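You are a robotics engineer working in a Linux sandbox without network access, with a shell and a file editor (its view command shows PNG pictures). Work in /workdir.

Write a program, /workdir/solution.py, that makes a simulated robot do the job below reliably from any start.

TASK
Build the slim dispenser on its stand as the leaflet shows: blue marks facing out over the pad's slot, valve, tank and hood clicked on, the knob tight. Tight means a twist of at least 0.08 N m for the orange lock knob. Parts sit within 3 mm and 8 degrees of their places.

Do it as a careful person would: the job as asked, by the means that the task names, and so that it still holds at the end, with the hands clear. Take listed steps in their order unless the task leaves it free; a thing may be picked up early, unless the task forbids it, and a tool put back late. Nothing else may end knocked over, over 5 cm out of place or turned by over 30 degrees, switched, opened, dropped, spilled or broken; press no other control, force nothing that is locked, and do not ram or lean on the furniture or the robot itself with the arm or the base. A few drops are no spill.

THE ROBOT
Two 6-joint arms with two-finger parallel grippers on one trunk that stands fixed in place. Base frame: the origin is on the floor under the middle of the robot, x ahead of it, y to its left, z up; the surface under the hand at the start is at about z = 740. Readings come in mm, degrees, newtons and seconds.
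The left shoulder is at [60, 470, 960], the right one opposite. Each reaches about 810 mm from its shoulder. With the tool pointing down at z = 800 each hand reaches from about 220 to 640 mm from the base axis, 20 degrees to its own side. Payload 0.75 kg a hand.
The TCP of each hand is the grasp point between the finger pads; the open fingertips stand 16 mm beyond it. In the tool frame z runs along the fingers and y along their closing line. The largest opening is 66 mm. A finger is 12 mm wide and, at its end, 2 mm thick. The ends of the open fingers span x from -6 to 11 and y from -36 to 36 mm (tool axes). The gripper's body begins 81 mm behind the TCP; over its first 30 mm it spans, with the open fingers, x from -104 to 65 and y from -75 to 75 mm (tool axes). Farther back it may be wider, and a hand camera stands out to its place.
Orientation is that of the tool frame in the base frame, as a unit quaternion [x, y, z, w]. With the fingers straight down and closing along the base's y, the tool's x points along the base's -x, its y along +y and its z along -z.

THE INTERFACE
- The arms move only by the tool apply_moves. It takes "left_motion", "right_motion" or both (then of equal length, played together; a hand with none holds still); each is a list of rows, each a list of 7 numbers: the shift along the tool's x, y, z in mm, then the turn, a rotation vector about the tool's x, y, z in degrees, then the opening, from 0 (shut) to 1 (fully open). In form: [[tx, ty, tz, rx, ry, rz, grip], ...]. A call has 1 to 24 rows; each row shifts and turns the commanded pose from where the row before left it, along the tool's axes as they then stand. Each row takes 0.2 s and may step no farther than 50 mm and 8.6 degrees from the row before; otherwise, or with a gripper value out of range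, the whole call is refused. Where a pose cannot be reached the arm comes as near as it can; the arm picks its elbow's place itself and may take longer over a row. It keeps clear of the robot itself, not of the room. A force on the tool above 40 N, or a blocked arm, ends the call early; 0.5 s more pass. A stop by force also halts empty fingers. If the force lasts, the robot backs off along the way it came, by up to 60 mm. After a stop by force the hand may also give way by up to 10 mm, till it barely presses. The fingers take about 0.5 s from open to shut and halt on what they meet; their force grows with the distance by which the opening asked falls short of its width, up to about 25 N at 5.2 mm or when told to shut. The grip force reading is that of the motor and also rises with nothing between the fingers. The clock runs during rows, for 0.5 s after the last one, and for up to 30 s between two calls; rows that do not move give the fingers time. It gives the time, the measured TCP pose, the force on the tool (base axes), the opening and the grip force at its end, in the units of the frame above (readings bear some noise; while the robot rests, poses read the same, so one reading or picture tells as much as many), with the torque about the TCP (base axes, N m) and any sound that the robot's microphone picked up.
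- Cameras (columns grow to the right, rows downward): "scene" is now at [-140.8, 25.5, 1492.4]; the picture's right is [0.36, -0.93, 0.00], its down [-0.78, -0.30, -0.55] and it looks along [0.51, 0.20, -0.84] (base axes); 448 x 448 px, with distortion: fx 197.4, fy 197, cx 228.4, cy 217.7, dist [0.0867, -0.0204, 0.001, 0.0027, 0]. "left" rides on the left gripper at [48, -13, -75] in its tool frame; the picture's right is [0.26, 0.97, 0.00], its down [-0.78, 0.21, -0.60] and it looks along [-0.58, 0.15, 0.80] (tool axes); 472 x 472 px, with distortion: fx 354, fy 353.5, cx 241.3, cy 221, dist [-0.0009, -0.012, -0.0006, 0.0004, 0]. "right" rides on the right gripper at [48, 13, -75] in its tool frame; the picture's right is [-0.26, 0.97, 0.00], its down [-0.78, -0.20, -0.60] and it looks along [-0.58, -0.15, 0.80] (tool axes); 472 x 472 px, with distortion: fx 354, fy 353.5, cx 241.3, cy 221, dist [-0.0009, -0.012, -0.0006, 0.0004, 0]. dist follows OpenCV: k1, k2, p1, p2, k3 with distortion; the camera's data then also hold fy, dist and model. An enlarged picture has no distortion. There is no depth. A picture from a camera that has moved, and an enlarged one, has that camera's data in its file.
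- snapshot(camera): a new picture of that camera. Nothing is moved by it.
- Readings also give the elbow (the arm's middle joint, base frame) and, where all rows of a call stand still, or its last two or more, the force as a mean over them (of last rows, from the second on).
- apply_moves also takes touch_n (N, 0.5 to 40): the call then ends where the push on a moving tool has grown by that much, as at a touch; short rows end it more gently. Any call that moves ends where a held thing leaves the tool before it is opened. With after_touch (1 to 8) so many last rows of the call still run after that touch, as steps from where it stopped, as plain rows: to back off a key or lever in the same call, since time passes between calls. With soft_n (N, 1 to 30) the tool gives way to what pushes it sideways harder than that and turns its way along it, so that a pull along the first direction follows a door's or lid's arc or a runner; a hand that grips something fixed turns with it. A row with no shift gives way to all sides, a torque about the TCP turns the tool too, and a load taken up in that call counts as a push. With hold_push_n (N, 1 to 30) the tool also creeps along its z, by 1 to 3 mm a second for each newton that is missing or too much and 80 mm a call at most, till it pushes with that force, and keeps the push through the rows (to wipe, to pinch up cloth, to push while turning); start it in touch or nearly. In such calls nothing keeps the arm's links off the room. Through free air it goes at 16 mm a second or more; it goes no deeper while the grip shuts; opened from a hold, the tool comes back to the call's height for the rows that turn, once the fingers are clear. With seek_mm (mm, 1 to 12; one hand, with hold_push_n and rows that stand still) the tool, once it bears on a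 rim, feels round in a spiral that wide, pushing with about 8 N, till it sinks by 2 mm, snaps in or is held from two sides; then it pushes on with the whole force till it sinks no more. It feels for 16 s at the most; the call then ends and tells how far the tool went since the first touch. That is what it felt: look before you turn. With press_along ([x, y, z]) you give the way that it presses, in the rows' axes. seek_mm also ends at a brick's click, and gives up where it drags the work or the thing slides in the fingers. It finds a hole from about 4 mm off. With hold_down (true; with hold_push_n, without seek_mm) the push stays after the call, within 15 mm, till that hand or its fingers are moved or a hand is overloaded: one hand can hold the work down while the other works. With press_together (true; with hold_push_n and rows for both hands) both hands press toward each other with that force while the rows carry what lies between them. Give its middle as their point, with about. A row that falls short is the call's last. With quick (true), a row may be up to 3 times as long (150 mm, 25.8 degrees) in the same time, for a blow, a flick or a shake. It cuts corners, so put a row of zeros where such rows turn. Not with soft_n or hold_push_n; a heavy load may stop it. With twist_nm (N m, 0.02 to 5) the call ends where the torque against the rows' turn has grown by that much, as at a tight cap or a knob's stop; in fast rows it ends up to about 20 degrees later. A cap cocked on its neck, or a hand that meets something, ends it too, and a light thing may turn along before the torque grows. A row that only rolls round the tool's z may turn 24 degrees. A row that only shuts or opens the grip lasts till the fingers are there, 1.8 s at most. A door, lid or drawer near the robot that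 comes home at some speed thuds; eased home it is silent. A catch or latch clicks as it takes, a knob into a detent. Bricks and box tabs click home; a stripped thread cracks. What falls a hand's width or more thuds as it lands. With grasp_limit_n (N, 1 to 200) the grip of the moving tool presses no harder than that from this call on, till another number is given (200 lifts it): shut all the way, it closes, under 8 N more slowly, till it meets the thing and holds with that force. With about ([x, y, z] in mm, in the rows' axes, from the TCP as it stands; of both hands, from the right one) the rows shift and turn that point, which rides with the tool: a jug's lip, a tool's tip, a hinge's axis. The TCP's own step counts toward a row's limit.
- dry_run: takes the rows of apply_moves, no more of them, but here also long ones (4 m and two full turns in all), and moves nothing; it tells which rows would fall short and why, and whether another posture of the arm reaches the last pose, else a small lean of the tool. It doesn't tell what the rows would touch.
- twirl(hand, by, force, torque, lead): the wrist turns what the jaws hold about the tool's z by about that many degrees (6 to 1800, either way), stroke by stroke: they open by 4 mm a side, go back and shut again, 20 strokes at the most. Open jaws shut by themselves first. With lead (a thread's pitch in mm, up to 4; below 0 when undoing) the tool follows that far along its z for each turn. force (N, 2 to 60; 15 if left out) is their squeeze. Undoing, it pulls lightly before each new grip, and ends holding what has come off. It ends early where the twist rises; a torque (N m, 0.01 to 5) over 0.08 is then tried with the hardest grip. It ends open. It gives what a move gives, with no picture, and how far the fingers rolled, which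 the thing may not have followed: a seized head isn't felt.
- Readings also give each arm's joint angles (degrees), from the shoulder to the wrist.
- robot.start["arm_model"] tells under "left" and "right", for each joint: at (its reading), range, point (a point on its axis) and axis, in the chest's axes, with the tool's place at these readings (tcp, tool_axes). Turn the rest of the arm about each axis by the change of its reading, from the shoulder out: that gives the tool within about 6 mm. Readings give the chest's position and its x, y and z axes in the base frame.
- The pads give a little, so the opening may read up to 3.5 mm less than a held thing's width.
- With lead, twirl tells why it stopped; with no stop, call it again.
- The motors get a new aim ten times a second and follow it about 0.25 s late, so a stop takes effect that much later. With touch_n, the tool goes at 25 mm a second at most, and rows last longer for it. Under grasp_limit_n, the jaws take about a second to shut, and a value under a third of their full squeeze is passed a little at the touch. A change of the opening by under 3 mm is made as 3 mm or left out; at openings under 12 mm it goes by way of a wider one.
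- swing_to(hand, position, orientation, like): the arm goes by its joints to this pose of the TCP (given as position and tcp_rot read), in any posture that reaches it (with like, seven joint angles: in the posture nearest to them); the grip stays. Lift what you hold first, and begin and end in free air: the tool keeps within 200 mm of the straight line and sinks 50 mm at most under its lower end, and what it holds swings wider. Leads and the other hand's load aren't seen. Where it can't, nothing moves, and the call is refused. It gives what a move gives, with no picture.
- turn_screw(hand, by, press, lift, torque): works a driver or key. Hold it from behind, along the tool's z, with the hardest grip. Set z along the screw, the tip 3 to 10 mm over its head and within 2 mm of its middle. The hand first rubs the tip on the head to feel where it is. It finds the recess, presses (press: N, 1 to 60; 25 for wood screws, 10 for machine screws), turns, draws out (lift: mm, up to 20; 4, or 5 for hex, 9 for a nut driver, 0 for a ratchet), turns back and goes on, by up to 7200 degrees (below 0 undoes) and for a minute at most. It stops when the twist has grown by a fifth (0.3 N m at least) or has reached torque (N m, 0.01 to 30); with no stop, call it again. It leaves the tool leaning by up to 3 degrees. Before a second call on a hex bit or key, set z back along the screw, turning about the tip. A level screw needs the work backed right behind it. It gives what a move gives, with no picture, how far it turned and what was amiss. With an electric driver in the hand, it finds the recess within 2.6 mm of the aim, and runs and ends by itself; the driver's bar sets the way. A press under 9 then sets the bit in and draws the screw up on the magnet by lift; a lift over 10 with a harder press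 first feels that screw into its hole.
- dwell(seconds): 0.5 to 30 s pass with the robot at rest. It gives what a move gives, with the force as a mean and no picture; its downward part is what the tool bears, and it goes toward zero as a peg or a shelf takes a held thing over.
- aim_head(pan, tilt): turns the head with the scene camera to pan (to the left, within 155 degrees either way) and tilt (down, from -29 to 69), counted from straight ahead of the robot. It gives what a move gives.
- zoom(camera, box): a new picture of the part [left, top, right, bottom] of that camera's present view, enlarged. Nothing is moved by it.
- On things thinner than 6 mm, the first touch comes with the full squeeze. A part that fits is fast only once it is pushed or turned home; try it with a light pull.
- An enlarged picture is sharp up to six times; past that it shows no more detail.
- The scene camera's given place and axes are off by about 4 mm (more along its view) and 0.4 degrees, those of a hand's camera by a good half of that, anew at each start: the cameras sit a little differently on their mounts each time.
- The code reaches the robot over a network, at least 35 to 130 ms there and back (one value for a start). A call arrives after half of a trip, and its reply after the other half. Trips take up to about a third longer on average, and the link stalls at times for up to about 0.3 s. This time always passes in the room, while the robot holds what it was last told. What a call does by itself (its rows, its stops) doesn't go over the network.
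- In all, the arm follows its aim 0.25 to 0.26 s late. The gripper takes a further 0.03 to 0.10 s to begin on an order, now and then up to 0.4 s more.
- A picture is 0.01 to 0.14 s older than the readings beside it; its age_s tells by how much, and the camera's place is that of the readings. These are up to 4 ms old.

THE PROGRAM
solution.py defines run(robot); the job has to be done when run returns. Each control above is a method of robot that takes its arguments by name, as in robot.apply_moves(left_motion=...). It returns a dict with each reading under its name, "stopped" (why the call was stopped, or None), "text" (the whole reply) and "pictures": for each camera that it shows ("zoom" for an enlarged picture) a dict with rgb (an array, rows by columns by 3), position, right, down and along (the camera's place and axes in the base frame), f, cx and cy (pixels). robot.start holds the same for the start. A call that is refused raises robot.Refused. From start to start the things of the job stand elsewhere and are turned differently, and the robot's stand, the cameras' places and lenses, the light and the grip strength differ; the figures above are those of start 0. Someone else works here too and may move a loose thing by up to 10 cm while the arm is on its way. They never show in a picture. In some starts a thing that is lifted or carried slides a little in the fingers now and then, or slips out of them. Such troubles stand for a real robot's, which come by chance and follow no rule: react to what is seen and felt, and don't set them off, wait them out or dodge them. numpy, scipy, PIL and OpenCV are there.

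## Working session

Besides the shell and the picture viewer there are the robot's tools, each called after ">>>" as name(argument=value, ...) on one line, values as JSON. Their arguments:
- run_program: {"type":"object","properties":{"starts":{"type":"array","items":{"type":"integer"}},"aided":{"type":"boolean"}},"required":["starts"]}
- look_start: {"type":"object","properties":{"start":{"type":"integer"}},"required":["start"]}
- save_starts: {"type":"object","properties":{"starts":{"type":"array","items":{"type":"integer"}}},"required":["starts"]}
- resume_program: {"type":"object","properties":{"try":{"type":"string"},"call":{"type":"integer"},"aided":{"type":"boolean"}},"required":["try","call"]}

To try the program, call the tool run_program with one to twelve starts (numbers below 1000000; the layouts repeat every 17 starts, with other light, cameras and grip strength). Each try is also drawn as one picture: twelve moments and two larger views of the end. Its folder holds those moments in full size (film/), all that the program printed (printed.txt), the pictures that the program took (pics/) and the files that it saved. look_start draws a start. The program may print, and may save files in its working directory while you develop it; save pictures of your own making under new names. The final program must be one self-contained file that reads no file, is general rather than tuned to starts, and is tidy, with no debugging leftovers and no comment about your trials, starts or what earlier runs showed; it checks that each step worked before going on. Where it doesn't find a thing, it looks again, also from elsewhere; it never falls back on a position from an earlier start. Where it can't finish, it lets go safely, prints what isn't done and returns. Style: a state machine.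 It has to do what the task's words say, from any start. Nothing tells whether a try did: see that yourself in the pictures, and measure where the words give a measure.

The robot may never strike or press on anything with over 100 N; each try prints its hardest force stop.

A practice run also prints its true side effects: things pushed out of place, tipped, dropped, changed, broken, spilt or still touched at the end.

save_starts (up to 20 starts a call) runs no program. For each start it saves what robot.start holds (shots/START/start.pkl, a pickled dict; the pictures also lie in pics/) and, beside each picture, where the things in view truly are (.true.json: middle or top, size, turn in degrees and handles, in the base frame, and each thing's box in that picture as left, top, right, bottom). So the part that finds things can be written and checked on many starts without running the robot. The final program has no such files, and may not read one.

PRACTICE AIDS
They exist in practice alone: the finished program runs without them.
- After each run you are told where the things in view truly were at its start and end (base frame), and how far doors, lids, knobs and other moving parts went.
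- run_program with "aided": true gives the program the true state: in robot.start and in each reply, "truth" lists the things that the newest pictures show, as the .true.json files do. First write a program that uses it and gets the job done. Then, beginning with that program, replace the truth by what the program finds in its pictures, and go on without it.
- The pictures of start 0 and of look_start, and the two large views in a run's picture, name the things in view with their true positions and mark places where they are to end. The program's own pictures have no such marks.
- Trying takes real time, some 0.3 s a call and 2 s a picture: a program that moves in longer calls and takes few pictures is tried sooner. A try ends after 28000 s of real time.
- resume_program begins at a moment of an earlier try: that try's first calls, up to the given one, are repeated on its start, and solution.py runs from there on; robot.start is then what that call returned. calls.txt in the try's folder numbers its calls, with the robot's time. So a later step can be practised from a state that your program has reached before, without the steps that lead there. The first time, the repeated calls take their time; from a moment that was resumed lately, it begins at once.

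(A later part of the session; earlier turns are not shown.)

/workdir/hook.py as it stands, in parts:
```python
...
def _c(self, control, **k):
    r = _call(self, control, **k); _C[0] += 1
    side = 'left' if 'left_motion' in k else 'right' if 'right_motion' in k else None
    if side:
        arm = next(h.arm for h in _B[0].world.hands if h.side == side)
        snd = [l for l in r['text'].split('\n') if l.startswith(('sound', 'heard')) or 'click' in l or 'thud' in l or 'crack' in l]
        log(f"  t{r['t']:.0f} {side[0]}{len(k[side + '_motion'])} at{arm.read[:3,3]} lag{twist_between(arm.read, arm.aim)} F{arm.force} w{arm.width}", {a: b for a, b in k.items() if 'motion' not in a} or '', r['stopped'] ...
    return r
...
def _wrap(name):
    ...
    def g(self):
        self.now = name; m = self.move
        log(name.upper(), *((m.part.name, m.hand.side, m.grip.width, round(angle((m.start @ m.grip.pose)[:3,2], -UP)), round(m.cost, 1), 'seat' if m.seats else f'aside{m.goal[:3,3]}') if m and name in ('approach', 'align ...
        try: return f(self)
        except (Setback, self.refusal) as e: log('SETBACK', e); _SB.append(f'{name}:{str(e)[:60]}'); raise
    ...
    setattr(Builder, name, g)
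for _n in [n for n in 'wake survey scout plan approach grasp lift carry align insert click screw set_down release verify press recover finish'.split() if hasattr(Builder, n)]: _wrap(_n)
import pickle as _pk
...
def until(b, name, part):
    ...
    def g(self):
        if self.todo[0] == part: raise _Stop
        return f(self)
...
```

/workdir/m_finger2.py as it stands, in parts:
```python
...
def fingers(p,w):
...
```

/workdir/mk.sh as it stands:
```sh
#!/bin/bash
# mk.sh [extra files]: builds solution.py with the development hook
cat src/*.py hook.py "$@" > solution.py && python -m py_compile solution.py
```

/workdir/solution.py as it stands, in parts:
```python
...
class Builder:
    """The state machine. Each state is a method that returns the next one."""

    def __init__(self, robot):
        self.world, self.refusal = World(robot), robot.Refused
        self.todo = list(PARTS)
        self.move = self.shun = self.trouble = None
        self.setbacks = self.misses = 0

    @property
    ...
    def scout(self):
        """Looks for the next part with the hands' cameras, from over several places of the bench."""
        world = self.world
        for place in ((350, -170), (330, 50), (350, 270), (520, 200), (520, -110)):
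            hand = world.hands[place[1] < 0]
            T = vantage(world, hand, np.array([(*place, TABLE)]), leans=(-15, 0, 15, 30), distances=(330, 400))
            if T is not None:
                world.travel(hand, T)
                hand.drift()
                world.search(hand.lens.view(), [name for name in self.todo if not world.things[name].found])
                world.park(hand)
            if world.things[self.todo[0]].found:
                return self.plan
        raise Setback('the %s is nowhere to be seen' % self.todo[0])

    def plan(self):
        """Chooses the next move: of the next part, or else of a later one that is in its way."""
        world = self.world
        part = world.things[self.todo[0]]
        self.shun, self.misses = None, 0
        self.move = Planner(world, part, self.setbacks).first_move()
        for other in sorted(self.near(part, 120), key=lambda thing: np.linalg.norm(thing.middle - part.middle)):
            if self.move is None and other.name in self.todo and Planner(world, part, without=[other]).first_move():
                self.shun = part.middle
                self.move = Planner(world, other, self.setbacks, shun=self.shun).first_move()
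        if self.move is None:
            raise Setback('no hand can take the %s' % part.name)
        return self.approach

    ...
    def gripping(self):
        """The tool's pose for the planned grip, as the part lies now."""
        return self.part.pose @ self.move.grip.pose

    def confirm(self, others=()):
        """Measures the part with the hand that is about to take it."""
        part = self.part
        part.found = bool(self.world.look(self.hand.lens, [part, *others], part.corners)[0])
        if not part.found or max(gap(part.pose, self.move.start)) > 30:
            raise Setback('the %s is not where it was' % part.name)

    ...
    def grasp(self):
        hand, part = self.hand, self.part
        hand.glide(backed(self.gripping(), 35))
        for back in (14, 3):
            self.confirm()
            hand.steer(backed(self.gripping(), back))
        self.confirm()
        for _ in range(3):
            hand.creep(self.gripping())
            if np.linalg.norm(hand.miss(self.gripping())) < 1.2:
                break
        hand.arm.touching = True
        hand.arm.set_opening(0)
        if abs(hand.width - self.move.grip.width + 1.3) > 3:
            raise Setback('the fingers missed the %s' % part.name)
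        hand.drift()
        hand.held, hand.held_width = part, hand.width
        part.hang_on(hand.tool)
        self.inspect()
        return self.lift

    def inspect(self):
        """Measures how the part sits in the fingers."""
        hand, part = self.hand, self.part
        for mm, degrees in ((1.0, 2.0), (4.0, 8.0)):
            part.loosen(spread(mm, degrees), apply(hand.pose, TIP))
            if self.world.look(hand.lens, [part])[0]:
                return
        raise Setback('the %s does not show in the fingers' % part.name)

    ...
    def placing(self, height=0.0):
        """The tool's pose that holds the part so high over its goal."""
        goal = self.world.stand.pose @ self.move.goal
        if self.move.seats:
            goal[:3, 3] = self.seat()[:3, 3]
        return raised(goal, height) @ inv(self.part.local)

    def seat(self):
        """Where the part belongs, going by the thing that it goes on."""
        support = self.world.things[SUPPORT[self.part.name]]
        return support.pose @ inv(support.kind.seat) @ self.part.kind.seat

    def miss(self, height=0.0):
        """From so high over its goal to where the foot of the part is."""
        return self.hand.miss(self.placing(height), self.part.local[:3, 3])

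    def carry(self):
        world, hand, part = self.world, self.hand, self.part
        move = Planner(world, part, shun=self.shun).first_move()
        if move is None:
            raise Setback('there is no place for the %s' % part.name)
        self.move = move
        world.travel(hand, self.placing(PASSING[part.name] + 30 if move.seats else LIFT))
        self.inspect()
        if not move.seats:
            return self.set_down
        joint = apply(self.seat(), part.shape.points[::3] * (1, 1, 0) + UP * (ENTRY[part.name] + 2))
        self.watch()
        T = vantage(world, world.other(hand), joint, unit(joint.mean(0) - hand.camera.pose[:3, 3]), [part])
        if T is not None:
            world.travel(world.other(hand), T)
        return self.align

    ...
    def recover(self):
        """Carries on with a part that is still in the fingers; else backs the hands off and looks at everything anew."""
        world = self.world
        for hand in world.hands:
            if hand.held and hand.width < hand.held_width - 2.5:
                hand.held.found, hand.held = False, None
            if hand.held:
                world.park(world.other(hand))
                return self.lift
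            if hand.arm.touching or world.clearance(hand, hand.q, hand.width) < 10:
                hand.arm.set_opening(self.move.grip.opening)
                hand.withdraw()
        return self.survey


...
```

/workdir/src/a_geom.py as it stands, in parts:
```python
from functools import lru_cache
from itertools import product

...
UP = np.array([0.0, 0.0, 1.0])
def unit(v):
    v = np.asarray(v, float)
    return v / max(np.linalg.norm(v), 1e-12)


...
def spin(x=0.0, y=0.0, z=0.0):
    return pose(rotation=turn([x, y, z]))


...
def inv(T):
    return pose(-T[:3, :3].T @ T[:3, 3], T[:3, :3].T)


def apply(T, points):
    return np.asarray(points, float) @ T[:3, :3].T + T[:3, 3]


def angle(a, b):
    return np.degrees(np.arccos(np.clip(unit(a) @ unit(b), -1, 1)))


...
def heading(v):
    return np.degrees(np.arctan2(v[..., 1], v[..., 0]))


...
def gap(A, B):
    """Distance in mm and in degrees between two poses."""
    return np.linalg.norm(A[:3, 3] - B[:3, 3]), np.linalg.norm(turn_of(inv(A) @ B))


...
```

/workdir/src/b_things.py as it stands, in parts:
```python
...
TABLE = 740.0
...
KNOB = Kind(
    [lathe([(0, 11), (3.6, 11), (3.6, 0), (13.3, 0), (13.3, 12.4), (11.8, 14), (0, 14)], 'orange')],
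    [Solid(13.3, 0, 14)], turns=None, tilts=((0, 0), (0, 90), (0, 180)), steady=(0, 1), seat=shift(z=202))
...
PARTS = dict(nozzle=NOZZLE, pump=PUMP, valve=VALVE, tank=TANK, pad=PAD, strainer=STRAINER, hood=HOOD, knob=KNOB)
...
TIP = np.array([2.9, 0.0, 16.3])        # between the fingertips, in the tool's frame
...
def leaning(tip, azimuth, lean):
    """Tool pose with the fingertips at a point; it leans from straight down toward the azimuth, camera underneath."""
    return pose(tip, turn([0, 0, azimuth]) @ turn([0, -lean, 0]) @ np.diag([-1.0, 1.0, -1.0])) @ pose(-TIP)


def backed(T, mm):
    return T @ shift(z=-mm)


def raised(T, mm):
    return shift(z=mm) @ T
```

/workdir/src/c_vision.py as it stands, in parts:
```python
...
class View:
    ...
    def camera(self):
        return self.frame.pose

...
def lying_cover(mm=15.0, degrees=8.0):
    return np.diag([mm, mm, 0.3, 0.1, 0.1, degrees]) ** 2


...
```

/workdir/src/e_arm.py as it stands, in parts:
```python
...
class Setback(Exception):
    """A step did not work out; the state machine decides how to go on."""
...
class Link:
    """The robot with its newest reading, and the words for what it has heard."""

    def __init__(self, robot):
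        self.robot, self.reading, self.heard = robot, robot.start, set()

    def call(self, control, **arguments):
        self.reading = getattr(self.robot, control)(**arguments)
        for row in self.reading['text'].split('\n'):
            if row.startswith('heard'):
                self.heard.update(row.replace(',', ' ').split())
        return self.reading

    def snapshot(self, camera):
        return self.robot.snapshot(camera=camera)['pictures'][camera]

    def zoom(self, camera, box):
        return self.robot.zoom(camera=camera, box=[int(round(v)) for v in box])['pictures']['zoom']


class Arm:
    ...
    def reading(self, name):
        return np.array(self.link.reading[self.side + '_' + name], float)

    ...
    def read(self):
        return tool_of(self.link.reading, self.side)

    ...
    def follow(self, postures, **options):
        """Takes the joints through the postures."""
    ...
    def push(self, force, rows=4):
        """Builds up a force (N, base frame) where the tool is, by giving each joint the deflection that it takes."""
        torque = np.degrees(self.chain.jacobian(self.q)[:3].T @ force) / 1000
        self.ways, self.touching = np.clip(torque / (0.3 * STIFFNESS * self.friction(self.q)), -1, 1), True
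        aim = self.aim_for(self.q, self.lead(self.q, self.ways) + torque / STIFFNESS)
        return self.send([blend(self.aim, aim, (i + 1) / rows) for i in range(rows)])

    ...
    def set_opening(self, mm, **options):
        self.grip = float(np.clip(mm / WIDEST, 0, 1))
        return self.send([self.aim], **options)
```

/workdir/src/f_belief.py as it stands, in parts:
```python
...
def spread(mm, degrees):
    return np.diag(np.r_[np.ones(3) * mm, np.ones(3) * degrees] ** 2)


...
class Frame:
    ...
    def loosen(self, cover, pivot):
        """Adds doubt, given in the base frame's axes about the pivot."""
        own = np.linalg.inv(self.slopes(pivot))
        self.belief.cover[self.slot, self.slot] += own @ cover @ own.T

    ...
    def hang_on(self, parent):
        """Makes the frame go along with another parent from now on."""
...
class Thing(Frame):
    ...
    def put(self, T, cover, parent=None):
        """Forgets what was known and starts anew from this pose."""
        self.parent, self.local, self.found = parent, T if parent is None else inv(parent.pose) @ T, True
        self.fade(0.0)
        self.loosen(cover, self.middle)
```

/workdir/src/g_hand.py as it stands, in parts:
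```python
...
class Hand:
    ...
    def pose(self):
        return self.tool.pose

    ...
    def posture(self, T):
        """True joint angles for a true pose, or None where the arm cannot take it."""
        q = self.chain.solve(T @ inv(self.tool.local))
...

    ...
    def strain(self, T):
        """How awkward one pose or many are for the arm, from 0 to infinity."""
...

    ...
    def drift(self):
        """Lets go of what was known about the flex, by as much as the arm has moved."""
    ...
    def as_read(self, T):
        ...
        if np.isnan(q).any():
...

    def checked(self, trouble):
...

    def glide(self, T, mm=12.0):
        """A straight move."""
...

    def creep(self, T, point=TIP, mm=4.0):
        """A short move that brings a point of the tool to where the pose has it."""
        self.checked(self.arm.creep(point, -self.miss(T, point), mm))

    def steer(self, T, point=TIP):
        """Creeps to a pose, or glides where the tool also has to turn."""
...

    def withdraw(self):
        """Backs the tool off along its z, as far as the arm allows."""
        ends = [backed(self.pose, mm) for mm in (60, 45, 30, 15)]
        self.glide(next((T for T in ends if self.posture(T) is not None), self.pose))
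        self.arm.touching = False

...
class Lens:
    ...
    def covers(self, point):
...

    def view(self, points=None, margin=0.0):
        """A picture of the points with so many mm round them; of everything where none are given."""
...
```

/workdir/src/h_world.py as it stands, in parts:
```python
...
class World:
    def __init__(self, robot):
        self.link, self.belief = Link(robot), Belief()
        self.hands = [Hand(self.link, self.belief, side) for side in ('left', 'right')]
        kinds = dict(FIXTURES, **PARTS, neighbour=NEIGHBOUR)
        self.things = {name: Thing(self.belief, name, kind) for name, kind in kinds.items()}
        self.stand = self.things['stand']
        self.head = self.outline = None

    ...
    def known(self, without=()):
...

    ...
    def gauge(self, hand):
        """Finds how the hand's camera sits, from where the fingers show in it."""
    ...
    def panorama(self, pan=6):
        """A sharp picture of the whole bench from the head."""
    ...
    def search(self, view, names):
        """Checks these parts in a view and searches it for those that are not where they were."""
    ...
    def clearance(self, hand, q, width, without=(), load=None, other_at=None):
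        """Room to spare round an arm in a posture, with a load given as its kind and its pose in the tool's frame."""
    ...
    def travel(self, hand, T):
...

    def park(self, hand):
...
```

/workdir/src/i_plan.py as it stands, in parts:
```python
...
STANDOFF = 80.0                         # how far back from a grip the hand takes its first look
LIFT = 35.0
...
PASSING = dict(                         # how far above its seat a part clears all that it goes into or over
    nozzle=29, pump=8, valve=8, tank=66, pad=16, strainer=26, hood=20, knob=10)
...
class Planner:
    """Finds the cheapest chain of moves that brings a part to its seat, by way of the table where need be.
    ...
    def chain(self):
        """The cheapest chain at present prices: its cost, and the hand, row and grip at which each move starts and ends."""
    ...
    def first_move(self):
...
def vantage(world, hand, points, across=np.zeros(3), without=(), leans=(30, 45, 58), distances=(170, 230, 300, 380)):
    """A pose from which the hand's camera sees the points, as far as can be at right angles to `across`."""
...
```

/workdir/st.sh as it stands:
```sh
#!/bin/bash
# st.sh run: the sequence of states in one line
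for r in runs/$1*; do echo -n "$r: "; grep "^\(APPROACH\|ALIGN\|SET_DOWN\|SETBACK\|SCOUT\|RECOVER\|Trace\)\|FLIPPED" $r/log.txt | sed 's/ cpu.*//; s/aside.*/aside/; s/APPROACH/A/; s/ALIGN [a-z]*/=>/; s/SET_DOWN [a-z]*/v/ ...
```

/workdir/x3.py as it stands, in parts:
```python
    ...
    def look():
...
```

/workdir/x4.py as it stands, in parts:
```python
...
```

```bash
cd /workdir && sed -i "s/if self.todo\[0\] == part: raise _Stop/if self.todo[0] == part and (name != 'release' or self.move.seats): raise _Stop/" hook.py && ./mk.sh x4.py && sed -n 12,32p runs/026_start4/log.txt | sed 's/  */ /g; s/\[ /[/g' | cut -c1-150
```

```text
 t12 r9 at[290.3 -469. 1049.6] lag[0.9 -2.8 1.5 -0.5 0. 0.2] F[1.9 0.4 0.6] w60.2 
 seek stand True (0.74, array([419.3, 89.9, 766. ]), array([0., -0., 1.]))
 seek rack True (0.82, array([319.2, -102.2, 757.3]), array([0., 0., 1.]))
 seek holder True (0.9, array([430.4, -56.9, 750.3]), array([0., 0., 1.]))
 seek tank True (0.79, array([337.2, 263.4, 768. ]), array([0.4, 0.9, 0. ]))
PLAN cpu10
APPROACH tank left 59 35 7.1 aside[-110. 155. -0.3] cpu14
 t26 l1 at[290.8 471. 1048.9] lag[0.3 -0.7 2.2 1. -0.2 -0.2] F[0.6 0.7 0.4] w66.0 
 t29 l12 at[384.9 375.7 850. ] lag[3.7 3.8 -1.1 0.8 0. 0.7] F[-2.6 -0.3 0.2] w66.0 
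 6 True tank s=0.64 p=1.00 v=0.61 d=[-1.9 1.9 -0.9 -0.4 -0.6 -2.1] at[337. 263.5 768. ]
GRASP cpu14
 t31 l4 at[378.5 357.4 815.4] lag[-3.1 1.6 -5. 0.9 0.5 -0.3] F[0. 0.9 1.4] w66.0 
 7 True tank s=0.62 p=1.00 v=0.61 d=[0.6 -0.5 0.4 -0.1 0.1 0.1] at[337.7 262.7 768. ]
 t33 l6 at[375.1 346.1 796.4] lag[-4.2 2.4 -4.4 0.8 0.6 -0.3] F[0.9 0.2 0.8] w66.0 
 8 True tank s=0.64 p=1.00 v=0.60 d=[0.3 -0.1 -0.3 0.1 0. -0. ] at[337.7 262.3 768. ]
 t34 l3 at[372. 340.3 787.6] lag[-4.5 2.8 -4.2 0.8 0.5 -0.5] F[0.4 -0.2 1.4] w66.0 
 9 True tank s=0.67 p=1.00 v=0.59 d=[0.1 -0.2 0.3 -0.4 0.1 0.1] at[337.4 262.3 768. ]
 t36 l1 at[371. 338.5 785.4] lag[-4.4 3.3 -4.4 0.8 0.5 -0.5] F[-0.1 -0.1 1.1] w66.0 
 t37 l1 at[370.5 337.6 785.4] lag[-3.9 4.2 -4.4 1.2 0.6 -0.4] F[1.7 1.6 4.1] w65.2 
SETBACK the fingers missed the tank
RECOVER cpu15
```

>>> run_program(starts=[9], aided=true)

```text
start 9: the program ran to its end; ended at 164 s after 166 calls; force stops 0; side effects: none; picture: runs/027_start9/film.png
truly, at the start (base frame, mm): white nozzle middle [439.0, -43.0, 760.0], turned -172.0 degrees; blue pump middle [375.0, -150.0, 784.0], turned -90.0 degrees; grey push pad middle [485.0, -105.0, 775.0], turned -90.0 degrees; yellow strainer middle [313.0, -133.0, 758.0], turned -160.0 degrees; red valve middle [375.0, -200.0, 776.0], turned -90.0 degrees; dispenser tank body middle [320.0, 21.0, 768.0], turned -67.0 degrees; tank hood middle [427.0, 175.0, 757.0], turned 107.0 degrees; orange lock knob middle [347.0, 181.0, 747.0], turned 20.0 degrees; dispenser leaflet middle [654.0, -47.0, 873.0], turned -88.0 degrees
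truly, at the end (base frame, mm): white nozzle middle [439.0, -43.0, 760.0], turned -172.0 degrees; blue pump middle [375.0, -150.0, 784.0], turned -90.0 degrees; grey push pad middle [483.0, -105.0, 776.0], turned -90.0 degrees; yellow strainer middle [313.0, -133.0, 758.0], turned -160.0 degrees; red valve middle [375.0, -200.0, 776.0], turned -90.0 degrees; dispenser tank body middle [576.0, 229.0, 773.0], turned 56.0 degrees; tank hood middle [418.0, 178.0, 757.0], turned 111.0 degrees; orange lock knob middle [347.0, 181.0, 747.0], turned 20.0 degrees; dispenser leaflet middle [674.0, -48.0, 873.0], turned -86.0 degrees
truly, parts that move: light switch rocker turns from -7 (shut) to 7 (open) degrees: 7 at the start, 7 to 7 on the way, 7 at the end
```

```bash
cd /workdir && ./st.sh 027; grep -n "SAY\|heard\|force\|SETBACK" runs/027_start9/log.txt | sed 's/  */ /g; s/\[ /[/g' | cut -c1-110 | head -50
```

```text
runs/027_start9: A tank R 59 20 3.7;=> R 59.9 19 1.3;
67: t64 r4 at[460.6 24.5 924.9] lag[-9.1 -8.1 -51.5 -5.2 1.6 0.9] F[-2.9 -4. 21.4] w58.4 heard: snap
73:SAY start F [-3.4 -2.6 3.6] seat [1.7 -0.2 0.8] [-0.2 -0.8]
74: t68 r2 at[461.5 26.8 931.3] lag[1.6 2.1 24.1 2.1 -1.8 -0.1] F[-1. -1. -3.3] w58.4 heard: pop
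77:SAY (0, 0, 1)*2 F [-1. -1. -3.3] seat [2. 0.6 6.7] [-0.9 -0.5] pop
81:SAY relaxed F [-0.1 -0.9 -0.1] seat [2.6 1. 8.1] [-0.9 -0.6]
85:SAY open F [0.4 -0.3 -0.9] seat [2.2 0.3 2.8] [-0.1 -0.9]
89:SAY shut F [1.2 0.3 2. ] seat [2.2 0.3 2.8] [-0.1 -0.9]
93:SAY (0, 0, -1)*2 F [1.2 -0.7 4.2] seat [4.2 -0.2 2.3] [-0.1 -1.3]
97:SAY (0, 0, -1)*4 F [0.3 -2.2 6. ] seat [5.8 -1.9 1.7] [-0.2 -1.4]
101:SAY (0, 0, -1)*6 F [1.7 -0.9 7.3] seat [2.4 -2. 1.6] [-3.4 1.1]
105:SAY (0, 0, -1)*8 F [-0.8 -3.4 10.9] seat [4.5 -3.5 1.1] [-2.1 0.7]
109:SAY (0, 0, -1)*10 F [-0.6 -2. 14.4] seat [9.7 -5.9 1.4] [0.5 -1. ]
113:SAY (0, 0, -1)*12 F [-1.3 -1.4 17.7] seat [10.6 -6.5 2.2] [0.9 -1.6]
117:SAY (0, 0, -1)*14 F [-2.1 -2.4 18.9] seat [10.8 -7. 2.6] [0.9 -2. ]
121:SAY (0, 0, -1)*17 F [-2. -1.4 23.3] seat [11.1 -7.2 2.6] [0.8 -2.2]
125:SAY (0, 0, -1)*20 F [-5.4 -3.3 26.7] seat [11.4 -7.6 2.7] [0.6 -2.2]
126: t87 r2 at[477. 18.5 930. ] lag[-11.3 -17.4 -78.8 -7.7 3.3 1.1] F[-4.8 -1.2 31.6] w0.0 heard: snap
129:SAY (0, 0, -1)*24 F [-4.8 -1.2 31.6] seat [11.5 -7.4 2.2] [-0.6 -3. ] snap
133:SAY relaxed F [-0.3 0.4 1.6] seat [10.5 -7.3 2.1] [-0.5 -2.6]
137:SAY open F [-0.3 -2.1 4.5] seat [10.3 -7.4 1.9] [-0.5 -2.4]
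141:SAY shut F [-0.4 -0.2 0.7] seat [10.2 -7.7 2.1] [-0.5 -2.4]
145:SAY (1, 0, 0)*1 F [-1.2 0.1 -0.7] seat [11.1 -8. 2.4] [-0.5 -2.6]
149:SAY (1, 0, 0)*2 F [-0.2 -0.7 -0.7] seat [19.9 -9.5 7.1] [-0.1 -2.9]
153:SAY (1, 0, 0)*3 F [-1.4 -0.8 0. ] seat [31.5 -14.1 11.1] [0.4 -3.3]
157:SAY (1, 0, 0)*4 F [-1.5 -0.3 -1.7] seat [45.8 -20.8 15.6] [0.8 -3.5]
161:SAY (1, 0, 0)*5 F [-1.7 -1.5 -1.5] seat [65. -29.7 20.9] [1.3 -4. ]
165:SAY (1, 0, 0)*6 F [-1.6 -1.2 -0.4] seat [87.6 -41.4 28.3] [1.9 -4.9]
169:SAY (1, 0, 0)*8 F [-1.4 -0.5 -0.7] seat [116.1 -60.5 34.7] [2.3 -5.5]
173:SAY relaxed F [-0.5 0.3 -0.7] seat [117.3 -61.1 34.6] [2.2 -6. ]
177:SAY open F [2.6 0.3 0.8] seat [117.3 -61.1 34.6] [2.2 -6. ]
181:SAY shut F [1.6 1.6 -0.6] seat [117.3 -61.1 34.6] [2.2 -6. ]
185:SAY (0, 0, -1)*3 F [-1. -0.4 0.4] seat [115.1 -63.1 25. ] [1.5 -5.8]
189:SAY (0, 0, -1)*6 F [-1.7 -1.4 0.7] seat [112.1 -70.7 4. ] [-0.7 -5.4]
193:SAY (0, 0, -1)*9 F [-0.2 0.4 1.7] seat [105.7 -80. -24.3] [-3.3 -4.7]
197:SAY (0, 0, -1)*12 F [0.1 -0.4 0.8] seat [95.2 -96. -62.3] [-7.2 -3.9]
201:SAY (0, 0, -1)*16 F [0.6 1. 1.3] seat [78.2 -117.5 -109.2] [-11.9 -2.4]
203:SAY (0, 0, -1)*20 F [-1. -0.3 2.4] seat [57.8 -143.5 -157.9] [-17.3 -1.3]
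205:SAY relaxed F [-2.9 -1.8 0.4] seat [56.5 -144.2 -157.8] [-17.5 -1.1]
207:SAY open F [3.7 0.6 0.5] seat [56.5 -144.2 -157.8] [-17.5 -1.1]
209:SAY shut F [1. 2.1 -0.9] seat [56.5 -144.2 -157.8] [-17.5 -1.1]
211:SAY (0, 1, 0)*1 F [-1.1 -0.7 -0.5] seat [52.4 -138.9 -156.4] [-17.4 -0.7]
213:SAY (0, 1, 0)*2 F [-1.6 -1. 0. ] seat [49.2 -128.9 -152.7] [-16.8 -0.9]
215:SAY (0, 1, 0)*3 F [-2.5 -1.6 -0.1] seat [45.7 -114.5 -147.5] [-15.9 -1.2]
217:SAY (0, 1, 0)*4 F [-0.9 -1.4 -0.3] seat [39. -96.9 -141.4] [-14.8 -1.4]
219:SAY (0, 1, 0)*5 F [-0.9 -0.4 -0.2] seat [29. -77. -134.7] [-13.8 -1.4]
221:SAY (0, 1, 0)*6 F [-0.6 -0.9 -1.5] seat [18.9 -56.2 -128. ] [-12.8 -1.9]
222: t127 r2 at[496.1 15.5 823.1] lag[-15.2 18.3 15.9 1.6 -0.9 2.1] F[3.2 -2.2 -0.1] w0.0 heard: pop
223:SAY (0, 1, 0)*8 F [3.2 -2.2 -0.1] seat [19.7 -42.2 -116.5] [-11.5 -2.2] pop
225:SAY relaxed F [1.6 1.1 -0.9] seat [19.9 -40.9 -115.3] [-11.4 -2.3]
227:SAY open F [-0.1 0.8 0.2] seat [19.9 -40.9 -115.3] [-11.4 -2.3]
```

```bash
cd /workdir
python - <<'EOF'
import re
def sub(path, old, new):
    s=open(path).read(); assert s.count(old)==1,(path,old,s.count(old)); open(path,'w').write(s.replace(old,new))
sub('src/e_arm.py','''    """The robot with its newest reading, and the words for what it has heard."""

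    def __init__(self, robot):
        self.robot, self.reading, self.heard = robot, robot.start, set()
''','''    """The robot with its newest reading. A catch snaps as it takes and pops as it lets go; both are counted."""

    def __init__(self, robot):
        self.robot, self.reading, self.snaps, self.pops = robot, robot.start, 0, 0
''')
sub('src/e_arm.py','''                self.heard.update(row.replace(',', ' ').split())
''','''                self.snaps, self.pops = self.snaps + row.count('snap'), self.pops + row.count('pop')
''')
sub('src/g_hand.py','''    def withdraw(self):''','''    def descend(self, T, point, snug=0.0):
        """Lets a point of the tool down to where a pose has it, or till it gets no further. Below the height `snug`
        it is guided by what it enters, and only large errors to the side are steered against."""
        self.arm.touching, owed = True, 0.0
        while owed < 5 and (miss := self.miss(T, point))[2] > -2.5:
            step, aside = min(6.0, miss[2] + 4), miss * (1, 1, 0)
            if miss[2] < snug:
                aside *= max(1 - 1.3 / max(np.linalg.norm(aside), 0.1), 0)
            self.creep(pose(-aside - UP * step) @ self.pose, point)
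            owed = max(owed + step - (miss[2] - self.miss(T, point)[2]), 0)

    def bear(self, forces, enough=lambda: False):
        """Pushes down with one force after the other, as long as the tool stays on what it bears on."""
        start = self.pose
        for force in forces:
            self.checked(self.arm.push(-UP * force))
            if enough() or gap(start, self.pose)[0] > 9:
                break

    def withdraw(self):''')
s=open('src/i_plan.py').read()
s+='''

def widest_arc(world, part, point, opening):
    """The hand that can circle farthest round an upright with its fingertips at a point on it, and its poses on the
    way, clockwise and relative to that point. The less the tool leans, the truer it runs."""
    options = []
    for hand, lean in product(world.hands, (0, 15, 25, 35, 45)):
        def easy(T):
            T = pose(point) @ T
            return (hand.strain(T) < 2.5 and hand.posture(backed(T, 45)) is not None
                    and world.clearance(hand, hand.posture(raised(T, 10)), opening, [part], None, world.other(hand).home) > 2)

        ahead = heading(point - hand.chain.shoulder)
        left, right = (list(takewhile(easy, (leaning((0, 0, 0), ahead + side * a, lean) for a in range(0, 91, 5)))) for side in (1, -1))
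        if left:
            options.append((5 * len(left + right) - 1.5 * lean, hand, left[:0:-1] + right))
    if not options:
        raise Setback('no hand can get at the top of the %s' % part.name)
    return max(options, key=lambda option: option[0])[1:]
'''
open('src/i_plan.py','w').write(s)
sub('src/a_geom.py','from itertools import product','from itertools import product, takewhile')
EOF
cat > src/k_build.py <<'EOF'


# --------------------------------------------------------------------------- the job

SUPPORT = dict(nozzle='stand', pump='nozzle', valve='pump', tank='stand', pad='stand', strainer='tank', hood='tank', knob='hood')
ENTRY = dict(PASSING, tank=16, hood=6)  # how far above its seat a part first has to be in line
PROUD = dict(valve=3.5, tank=3.5, hood=4, knob=7)   # how far above its seat a part rests till it is clicked or screwed on
CLICKS = ('valve', 'tank', 'hood')
TOPS = dict(                            # the opening and the height at which the fingertips press on a part
    nozzle=(17, 40), pump=(19, 36), valve=(0, 19), tank=(35, 151), pad=(0, 63), strainer=(31, 37), hood=(16, 24), knob=(0, 14))
BASE = np.array(list(product((-48, 33), (-28, 28), (29, 52))))          # the regions that are watched while a part goes on
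TOP = np.array(list(product((-33, 33), (-28, 28), (160, 187))))
TWIST = 0.16                            # N m; twice what the knob needs
PATIENCE = 10                           # setbacks with one part before giving up


class Builder:
    """The state machine. Each state is a method that returns the next one."""

    def __init__(self, robot):
        self.world, self.refusal = World(robot), robot.Refused
        self.link, self.todo = self.world.link, list(PARTS)
        self.move = self.hand = self.part = self.shun = self.arc = self.trouble = None
        self.setbacks = self.presses = self.strokes = self.unheard = 0
        self.tight = False

    def run(self):
        state = self.wake
        while state:
            try:
                state = state()
            except (Setback, self.refusal) as trouble:
                self.setbacks, self.trouble = self.setbacks + 1, trouble
                state = self.recover if self.setbacks < PATIENCE + 4 else None
        print('Not fitted: %s; %s.' % (', '.join(self.todo), self.trouble) if self.todo else 'The dispenser is built.')

    # ----------------------------------------------------------------------- finding and choosing

    def wake(self):
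        for hand in self.world.hands:
            self.world.gauge(hand)
        return self.survey

    def survey(self):
        world = self.world
        for hand in world.hands:
            world.park(hand)
        if not self.todo or self.setbacks >= PATIENCE:
            return None
        world.search(world.panorama(), self.todo)
        return self.plan if world.things[self.todo[0]].found else self.scout

    def scout(self):
        """Looks for the next part with the hands' cameras, from over several places of the bench."""
        world = self.world
        for place in ((350, -170), (330, 50), (350, 270), (520, 200), (520, -110)):
            hand = world.hands[place[1] < 0]
            T = vantage(world, hand, np.array([(*place, TABLE)]), leans=(-15, 0, 15, 30), distances=(330, 400))
            if T is not None:
                world.travel(hand, T)
                hand.drift()
                world.search(hand.lens.view(), [name for name in self.todo if not world.things[name].found])
                world.park(hand)
            if world.things[self.todo[0]].found:
                return self.plan
        raise Setback('the %s is nowhere to be seen' % self.todo[0])

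    def plan(self):
        """Chooses the next move: of the next part, or else of a later one that is in its way."""
        world = self.world
        part = self.part = world.things[self.todo[0]]
        if self.mounted() and self.presses < 3:
            return self.wind if part.kind is KNOB and not self.tight else self.press
        self.shun, self.presses, self.strokes, self.tight = None, 0, 0, False
        self.move = Planner(world, part, self.setbacks).first_move()
        for other in sorted(self.near(part, 120), key=lambda thing: np.linalg.norm(thing.middle - part.middle)):
            if self.move is None and other.name in self.todo and Planner(world, part, without=[other]).first_move():
                self.shun = part.middle
                self.move = Planner(world, other, self.setbacks, shun=self.shun).first_move()
        if self.move is None:
            raise Setback('no hand can take the %s' % part.name)
        self.hand, self.part = self.move.hand, self.move.part
        return self.approach

    def near(self, part, reach):
        return [thing for thing in self.world.known([part]) if thing.name not in ('leaflet', 'neighbour')
                and np.linalg.norm(thing.middle - part.middle) < reach + thing.shape.radius]

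    # ----------------------------------------------------------------------- picking up

    def gripping(self):
        """The tool's pose for the planned grip, as the part lies now."""
        return self.part.pose @ self.move.grip.pose

    def confirm(self, others=()):
        """Measures the part with the hand that is about to take it."""
        part = self.part
        part.found = bool(self.world.look(self.hand.lens, [part, *others], part.corners)[0])
        if not part.found or max(gap(part.pose, self.move.start)) > 30:
            raise Setback('the %s is not where it was' % part.name)

    def approach(self):
        self.hand.arm.set_opening(self.move.grip.opening)
        self.world.travel(self.hand, backed(self.gripping(), STANDOFF))
        self.part.loosen(lying_cover(2.0, 2.0), self.part.middle)
        self.confirm(self.near(self.part, 50))
        return self.grasp

    def grasp(self):
        hand, part = self.hand, self.part
        hand.glide(backed(self.gripping(), 35))
        for back in (14, 3):
            self.confirm()
            hand.steer(backed(self.gripping(), back))
        self.confirm()
        for _ in range(3):
            hand.creep(self.gripping())
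            if np.linalg.norm(hand.miss(self.gripping())) < 1.2:
                break
        hand.arm.touching = True
        hand.arm.set_opening(0, grasp_limit_n=200)
        if abs(hand.width - self.move.grip.width + 1.3) > 3:
            raise Setback('the fingers missed the %s' % part.name)
        hand.drift()
        hand.held, hand.held_width = part, hand.width
        part.hang_on(hand.tool)
        self.inspect()
        return self.lift

    def inspect(self):
        """Measures how the part sits in the fingers."""
        hand, part = self.hand, self.part
        for mm, degrees in ((1.0, 2.0), (4.0, 8.0)):
            part.loosen(spread(mm, degrees), apply(hand.pose, TIP))
            if self.world.look(hand.lens, [part])[0]:
                return
        raise Setback('the %s does not show in the fingers' % part.name)

    def lift(self):
        self.hand.glide(raised(self.hand.pose, LIFT), 7)
        self.hand.arm.touching = False
        self.inspect()
        return self.carry

    # ----------------------------------------------------------------------- putting in place

    def support(self):
        return self.world.things[SUPPORT[self.part.name]]

    def seat(self):
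        """Where the part belongs, going by the thing that it goes on."""
        return self.support().pose @ inv(self.support().kind.seat) @ self.part.kind.seat

    def offset(self):
        """How far the part is to the side of its seat and above it, in mm, and how far it is turned from it."""
        error, turns = inv(self.seat()) @ self.part.pose, self.part.kind.turns
        turned = min(gap(error, spin(z=a))[1] for a in turns) if turns else angle(error[:3, 2], UP)
        return np.hypot(error[0, 3], error[1, 3]), error[2, 3], turned

    def mounted(self):
        aside, height, turned = self.offset()
        return aside < 3 and turned < 7 and abs(height) < PROUD.get(self.part.name, 2) + 2.5

    def placing(self, height=0.0):
        """The tool's pose that holds the part so high over its goal."""
        goal = self.world.stand.pose @ self.move.goal
        if self.move.seats:
            goal[:3, 3] = self.seat()[:3, 3]
        return raised(goal, height) @ inv(self.part.local)

    def foot(self):
        return self.part.local[:3, 3]

    def miss(self, height=0.0):
        """From so high over its goal to where the foot of the part is."""
        return self.hand.miss(self.placing(height), self.foot())

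    def carry(self):
        world, hand, part = self.world, self.hand, self.part
        move = Planner(world, part, shun=world.stand.middle if self.setbacks >= PATIENCE else self.shun).first_move()
        if move is None:
            raise Setback('there is no place for the %s' % part.name)
        self.move = move
        world.travel(hand, self.placing(PASSING[part.name] + 30 if move.seats else LIFT))
        self.inspect()
        if not move.seats:
            return self.set_down
        joint = apply(self.seat(), part.shape.points[::3] * (1, 1, 0) + UP * (ENTRY[part.name] + 2))
        self.watch()
        T = vantage(world, world.other(hand), joint, unit(joint.mean(0) - hand.camera.pose[:3, 3]), [part])
        if T is not None:
            world.travel(world.other(hand), T)
        return self.align

    def watch(self):
        """Measures the part against what it goes on, with each camera that has them in sight; tells if any saw it."""
        world, part, support = self.world, self.part, self.support()
        site = apply(world.stand.pose, BASE if part.kind.seat[2, 3] < 100 else TOP)
        things = [part, support] + [world.stand] * (support is not world.stand)
        near = [hand for hand in world.hands if hand.lens.covers(part.middle) and gap(hand.camera.pose, part.pose)[0] < 450]
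        return any([world.look(hand.lens, things, np.r_[part.corners, site])[0] for hand in near])

    def align(self):
        hand, name = self.hand, self.part.name
        entry = ENTRY[name]
        for height in sorted({PASSING[name] + 17, entry + 17, entry + 9, entry + 4}, reverse=True):
            if height < self.miss()[2] + 2:
                self.watch()
                hand.steer(self.placing(height), self.foot())
        self.watch()
        for _ in range(4):
            miss = self.miss(entry)
            if np.hypot(miss[0], miss[1]) < 0.7:
                break
            hand.creep(self.placing(entry + max(miss[2] - 1, 2)), self.foot())
        return self.insert

    def set_down(self):
        self.hand.glide(self.placing(12), 6)
        self.hand.descend(self.placing(), self.foot())
        return self.release

    def insert(self):
        hand, name = self.hand, self.part.name
        proud = PROUD.get(name, 0)
        hand.descend(self.placing(max(proud - 3, 0)), self.foot(), ENTRY[name] - 2)
        self.inspect()
        self.watch()
        if self.miss()[2] > proud + 2:
            hand.bear((5,))
            self.watch()
        if self.miss()[2] > proud + 2:
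            hand.glide(raised(hand.pose, max(ENTRY[name] + 10 - self.miss()[2], 8)), 4)
            raise Setback('the %s does not go in' % name)
        if name in CLICKS:
            hand.bear((10, 16, 22), self.latched)
        hand.bear((1,))
        return self.release

    def release(self):
        hand, part = self.hand, self.part
        hand.held = None
        part.hang_on(self.world.stand)
        hand.arm.set_opening(hand.held_width + 14)
        hand.withdraw()
        if not self.move.seats:
            part.loosen(spread(1.5, 2.0), part.middle)
        return self.verify if self.move.seats else self.survey

    # ----------------------------------------------------------------------- making fast

    def latched(self):
        """Whether as many catches were heard to hold as there should be by now."""
        wanted = sum(name not in self.todo[1:] for name in CLICKS)
        return self.link.snaps - self.link.pops + self.unheard >= wanted

    def reach_top(self, height, opening):
        """Brings the handiest hand near to the part where it sits."""
        world, point = self.world, apply(self.part.pose, UP * height)
        hand, self.arc = widest_arc(world, self.part, point, opening)
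        self.hand = hand
        world.park(world.other(hand))
        hand.arm.set_opening(opening)
        world.travel(hand, backed(pose(point) @ self.arc[len(self.arc) // 2], 45))
        self.review()

    def review(self):
        """Measures the part anew where it sits."""
        for thing, doubt in ((self.support(), spread(0.5, 0.2)), (self.part, spread(1.5, 1.5))):
            if thing is not self.world.stand:
                thing.loosen(doubt, thing.middle)
        self.part.found = self.watch()
        if not self.part.found or not self.mounted():
            raise Setback('the %s is not on its seat' % self.part.name)

    def press(self):
        """Presses the part home with the fingertips, and all that lies under it."""
        opening, height = TOPS[self.part.name]
        self.presses += 1
        self.reach_top(height, opening)
        hand, T = self.hand, self.arc[len(self.arc) // 2]
        edge = TIP + (5 * (T[2, 0] < -0.1), 0, 0)

        def touching(above):
            return pose(apply(self.part.pose, UP * height) + UP * above - apply(T, edge)) @ T

        hand.glide(touching(10), 8)
        self.watch()
        hand.creep(touching(4), edge)
        hand.descend(touching(0), edge, 0.5)
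        if self.part.name in PROUD:
            hand.bear((6, 11, 16, 21, 26)[:3 + self.presses], self.latched)
        else:
            hand.bear((8,))
        hand.glide(raised(hand.pose, 15), 15)
        hand.withdraw()
        return self.verify

    def around(self, T):
        return pose(apply(self.part.pose, UP * 6)) @ T

    def wind(self):
        self.reach_top(6, 42)
        self.hand.glide(self.around(self.arc[len(self.arc) // 2]), 8)
        self.hand.circle([self.around(T) for T in self.arc[len(self.arc) // 2::-1]])
        return self.stroke

    def stroke(self):
        """Turns the knob by one arc: lightly while it runs free, and firmly once it is down."""
        hand = self.hand
        self.strokes += 1
        self.review()
        firm = self.offset()[1] < 0.8 or self.strokes % 25 == 0
        for _ in range(2):
            if np.linalg.norm(hand.miss(self.around(self.arc[0]))) > 0.6:
                hand.creep(self.around(self.arc[0]))
        hand.arm.touching = True
        hand.arm.set_opening(0, grasp_limit_n=14 if firm else LIGHT)
        path = [hand.as_read(raised(self.around(T), -i / len(self.arc))) for i, T in enumerate(self.arc)]
        stop = hand.arm.follow(path[1:], **(dict(twist_nm=TWIST) if firm else {}))
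        self.tight = firm and stop is not None and self.offset()[1] < 1.5
        hand.arm.set_opening(42)
        hand.arm.touching = False
        if self.tight:
            hand.withdraw()
            return self.verify
        if self.strokes % 50 == 0:
            raise Setback('the knob does not get tight')
        here = min(range(len(path)), key=lambda i: np.abs(path[i] - hand.arm.q).sum())
        hand.circle([self.around(T) for T in self.arc[here::-1]])
        return self.stroke

    def verify(self):
        """Goes on to the next part only when this one is seen to be home and heard to be fast."""
        part = self.part
        self.review()
        if part.kind is KNOB and not self.tight:
            return self.wind
        fast = self.latched() or part.name not in PROUD or self.presses > 1
        if self.offset()[1] > 1.3 or not fast:
            raise Setback('the %s is not home' % part.name)
        if part.name in PROUD:
            self.unheard = sum(name not in self.todo[1:] for name in CLICKS) - self.link.snaps + self.link.pops
        part.put(self.world.stand.pose @ self.move.goal, spread(0.4, 0.3), self.world.stand)
        self.todo.remove(part.name)
        self.setbacks = self.presses = 0
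        return self.survey

    # ----------------------------------------------------------------------- setbacks

    def recover(self):
        """Carries on with a part that is still in the fingers; else backs the hands off and looks at everything anew."""
        world = self.world
        for hand in world.hands:
            if hand.held and hand.width < hand.held_width - 2.5:
                hand.held.found, hand.held = False, None
            if hand.held:
                world.park(world.other(hand))
                return self.lift
            if hand.arm.touching or world.clearance(hand, hand.q, hand.width) < 10:
                hand.arm.set_opening(hand.width + 14)
                hand.withdraw()
        return self.survey


def run(robot):
    Builder(robot).run()
LIGHT = 1.5
EOF
python - <<'EOF'
def sub(path, old, new):
    s=open(path).read(); assert s.count(old)==1,(path,old,s.count(old)); open(path,'w').write(s.replace(old,new))
sub('src/g_hand.py','''    def creep(self, T, point=TIP, mm=4.0):''','''    def circle(self, poses):
        self.checked(self.arm.follow([self.as_read(T) for T in poses]))

    def creep(self, T, point=TIP, mm=4.0):''')
sub('hook.py',"'wake survey scout plan approach grasp lift carry align insert click screw set_down release verify press recover finish'","'wake survey scout plan approach grasp lift carry align insert wind stroke set_down release verify press recover'")
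sub('hook.py',"if m and name in ('approach', 'align', 'set_down') else ()), f'cpu","if m and name in ('approach', 'align', 'set_down') else (self.part.name, np.array(self.offset()), self.link.snaps, self.link.pops) if name in ('stroke', 'press', 'verify', 'release') else ()), f'cpu")
sub('hook.py',"F{arm.force} w{arm.width}\"","F{arm.force} w{arm.width}\", f'M{arm.reading(\"moment\")[2]:.2f}' if _B[0].now == 'stroke' else ''")
EOF
cat > x5.py <<'EOF'
def main(b):
    b.todo=['tank','hood','knob']; b.unheard=1
    b.run()
EOF
./mk.sh x5.py
```

```text
(no output)
```

>>> run_program(starts=[9], aided=true)

```text
start 9: the program ran to its end; ended at 1263 s after 857 calls; force stops 1, the hardest at 40 N; side effects: none; picture: runs/028_start9/film.png
truly, at the start (base frame, mm): white nozzle middle [439.0, -43.0, 760.0], turned -172.0 degrees; blue pump middle [375.0, -150.0, 784.0], turned -90.0 degrees; grey push pad middle [485.0, -105.0, 775.0], turned -90.0 degrees; yellow strainer middle [313.0, -133.0, 758.0], turned -160.0 degrees; red valve middle [375.0, -200.0, 776.0], turned -90.0 degrees; dispenser tank body middle [320.0, 21.0, 768.0], turned -67.0 degrees; tank hood middle [427.0, 175.0, 757.0], turned 107.0 degrees; orange lock knob middle [347.0, 181.0, 747.0], turned 20.0 degrees; dispenser leaflet middle [654.0, -47.0, 873.0], turned -88.0 degrees
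truly, at the end (base frame, mm): white nozzle middle [439.0, -43.0, 760.0], turned -172.0 degrees; blue pump middle [375.0, -150.0, 784.0], turned -90.0 degrees; grey push pad middle [485.0, -105.0, 775.0], turned -90.0 degrees; yellow strainer middle [313.0, -133.0, 758.0], turned -160.0 degrees; red valve middle [375.0, -200.0, 776.0], turned -90.0 degrees; dispenser tank body middle [471.0, 38.0, 861.0], turned 4.0 degrees; tank hood middle [471.0, 38.0, 944.0], turned -175.0 degrees; orange lock knob middle [471.0, 38.0, 959.0], turned -131.0 degrees; blue cartridge middle [450.0, 520.0, 772.0], turned -90.0 degrees; chrome push cap middle [490.0, 690.0, 861.0], turned -90.0 degrees
truly, parts that move: light switch rocker turns from -7 (shut) to 7 (open) degrees: 7 at the start, 7 to 7 on the way, 7 at the end
Not fitted: knob; the knob is nowhere to be seen.
SETBACKS | verify:the hood is not home | verify:the hood is not home | press:the left arm was stopped: stopped in row 3 (left hand): the  | press:the hood is not on its seat | insert:the hood does not go in | insert:the hood does not go in | insert:the hood does not go in | insert:the hood does not go in | insert:the hood does not go in | verify:the knob is not home | verify:the knob is not home | verify:the knob is not home | verify:the knob is not home | verify:the knob is not on its seat | scout:the knob is nowhere to be seen | scout:the knob is nowhere to be seen | scout:the knob is nowhere to be seen | scout:the knob is nowhere to be seen | scout:the knob is nowhere to be seen
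```

```bash
cd /workdir && grep -n "^[A-Z]\|heard" runs/028_start9/log.txt | grep -v "^[0-9]*:STROKE\|PLAN\|SURVEY\|RECOVER" | sed 's/  */ /g; s/\[ /[/g; s/ cpu.*//' | cut -c1-120 | head -50
```

```text
1:WAKE
20:APPROACH tank right 59 20 3.7 seat
24:GRASP
34:LIFT
37:CARRY
43:ALIGN tank right 59.9 19 1.3 seat
59:INSERT
70: t73 r4 at[459.9 22.7 924.4] lag[-8.4 -10.7 -52.5 -5.2 1.4 1. ] F[-2.7 0.4 20.3] w58.6 heard: snap
72:RELEASE tank [5.9 0.5 2.7] 1 0
75:VERIFY tank [5.9 0.5 2.7] 1 0
86:APPROACH hood left 56 35 0.3 seat
90:GRASP
100:LIFT
103:CARRY
110:ALIGN hood left 56.3 35 0.2 seat
145:INSERT
159:RELEASE hood [1.9 2.7 2.1] 1 0
162:VERIFY hood [1.9 2.7 2.1] 1 0
169:SETBACK the hood is not home
177:PRESS hood [2.1 3.6 4.6] 1 0
196:VERIFY hood [1.9 3.8 5.7] 1 0
200:SETBACK the hood is not home
207:PRESS hood [1.9 3.3 5.9] 1 0
225:SETBACK the left arm was stopped: stopped in row 3 (left hand): the force on the tool passed its limit at 40 N (the 
234:PRESS hood [2.9 3.5 6. ] 1 0
240:SETBACK the hood is not on its seat
247:APPROACH hood left 56 45 1.3 seat
252:GRASP
262:LIFT
265:CARRY
272:ALIGN hood left 56.3 46 0.3 seat
309:INSERT
327:SETBACK the hood does not go in
330:LIFT
333:CARRY
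340:ALIGN hood left 56.3 47 0.3 seat
375:INSERT
393:SETBACK the hood does not go in
396:LIFT
399:CARRY
406:ALIGN hood left 56.3 48 0.3 seat
442:INSERT
460:SETBACK the hood does not go in
463:LIFT
466:CARRY
473:ALIGN hood left 56.3 49 0.4 seat
508:INSERT
526:SETBACK the hood does not go in
529:LIFT
532:CARRY
```

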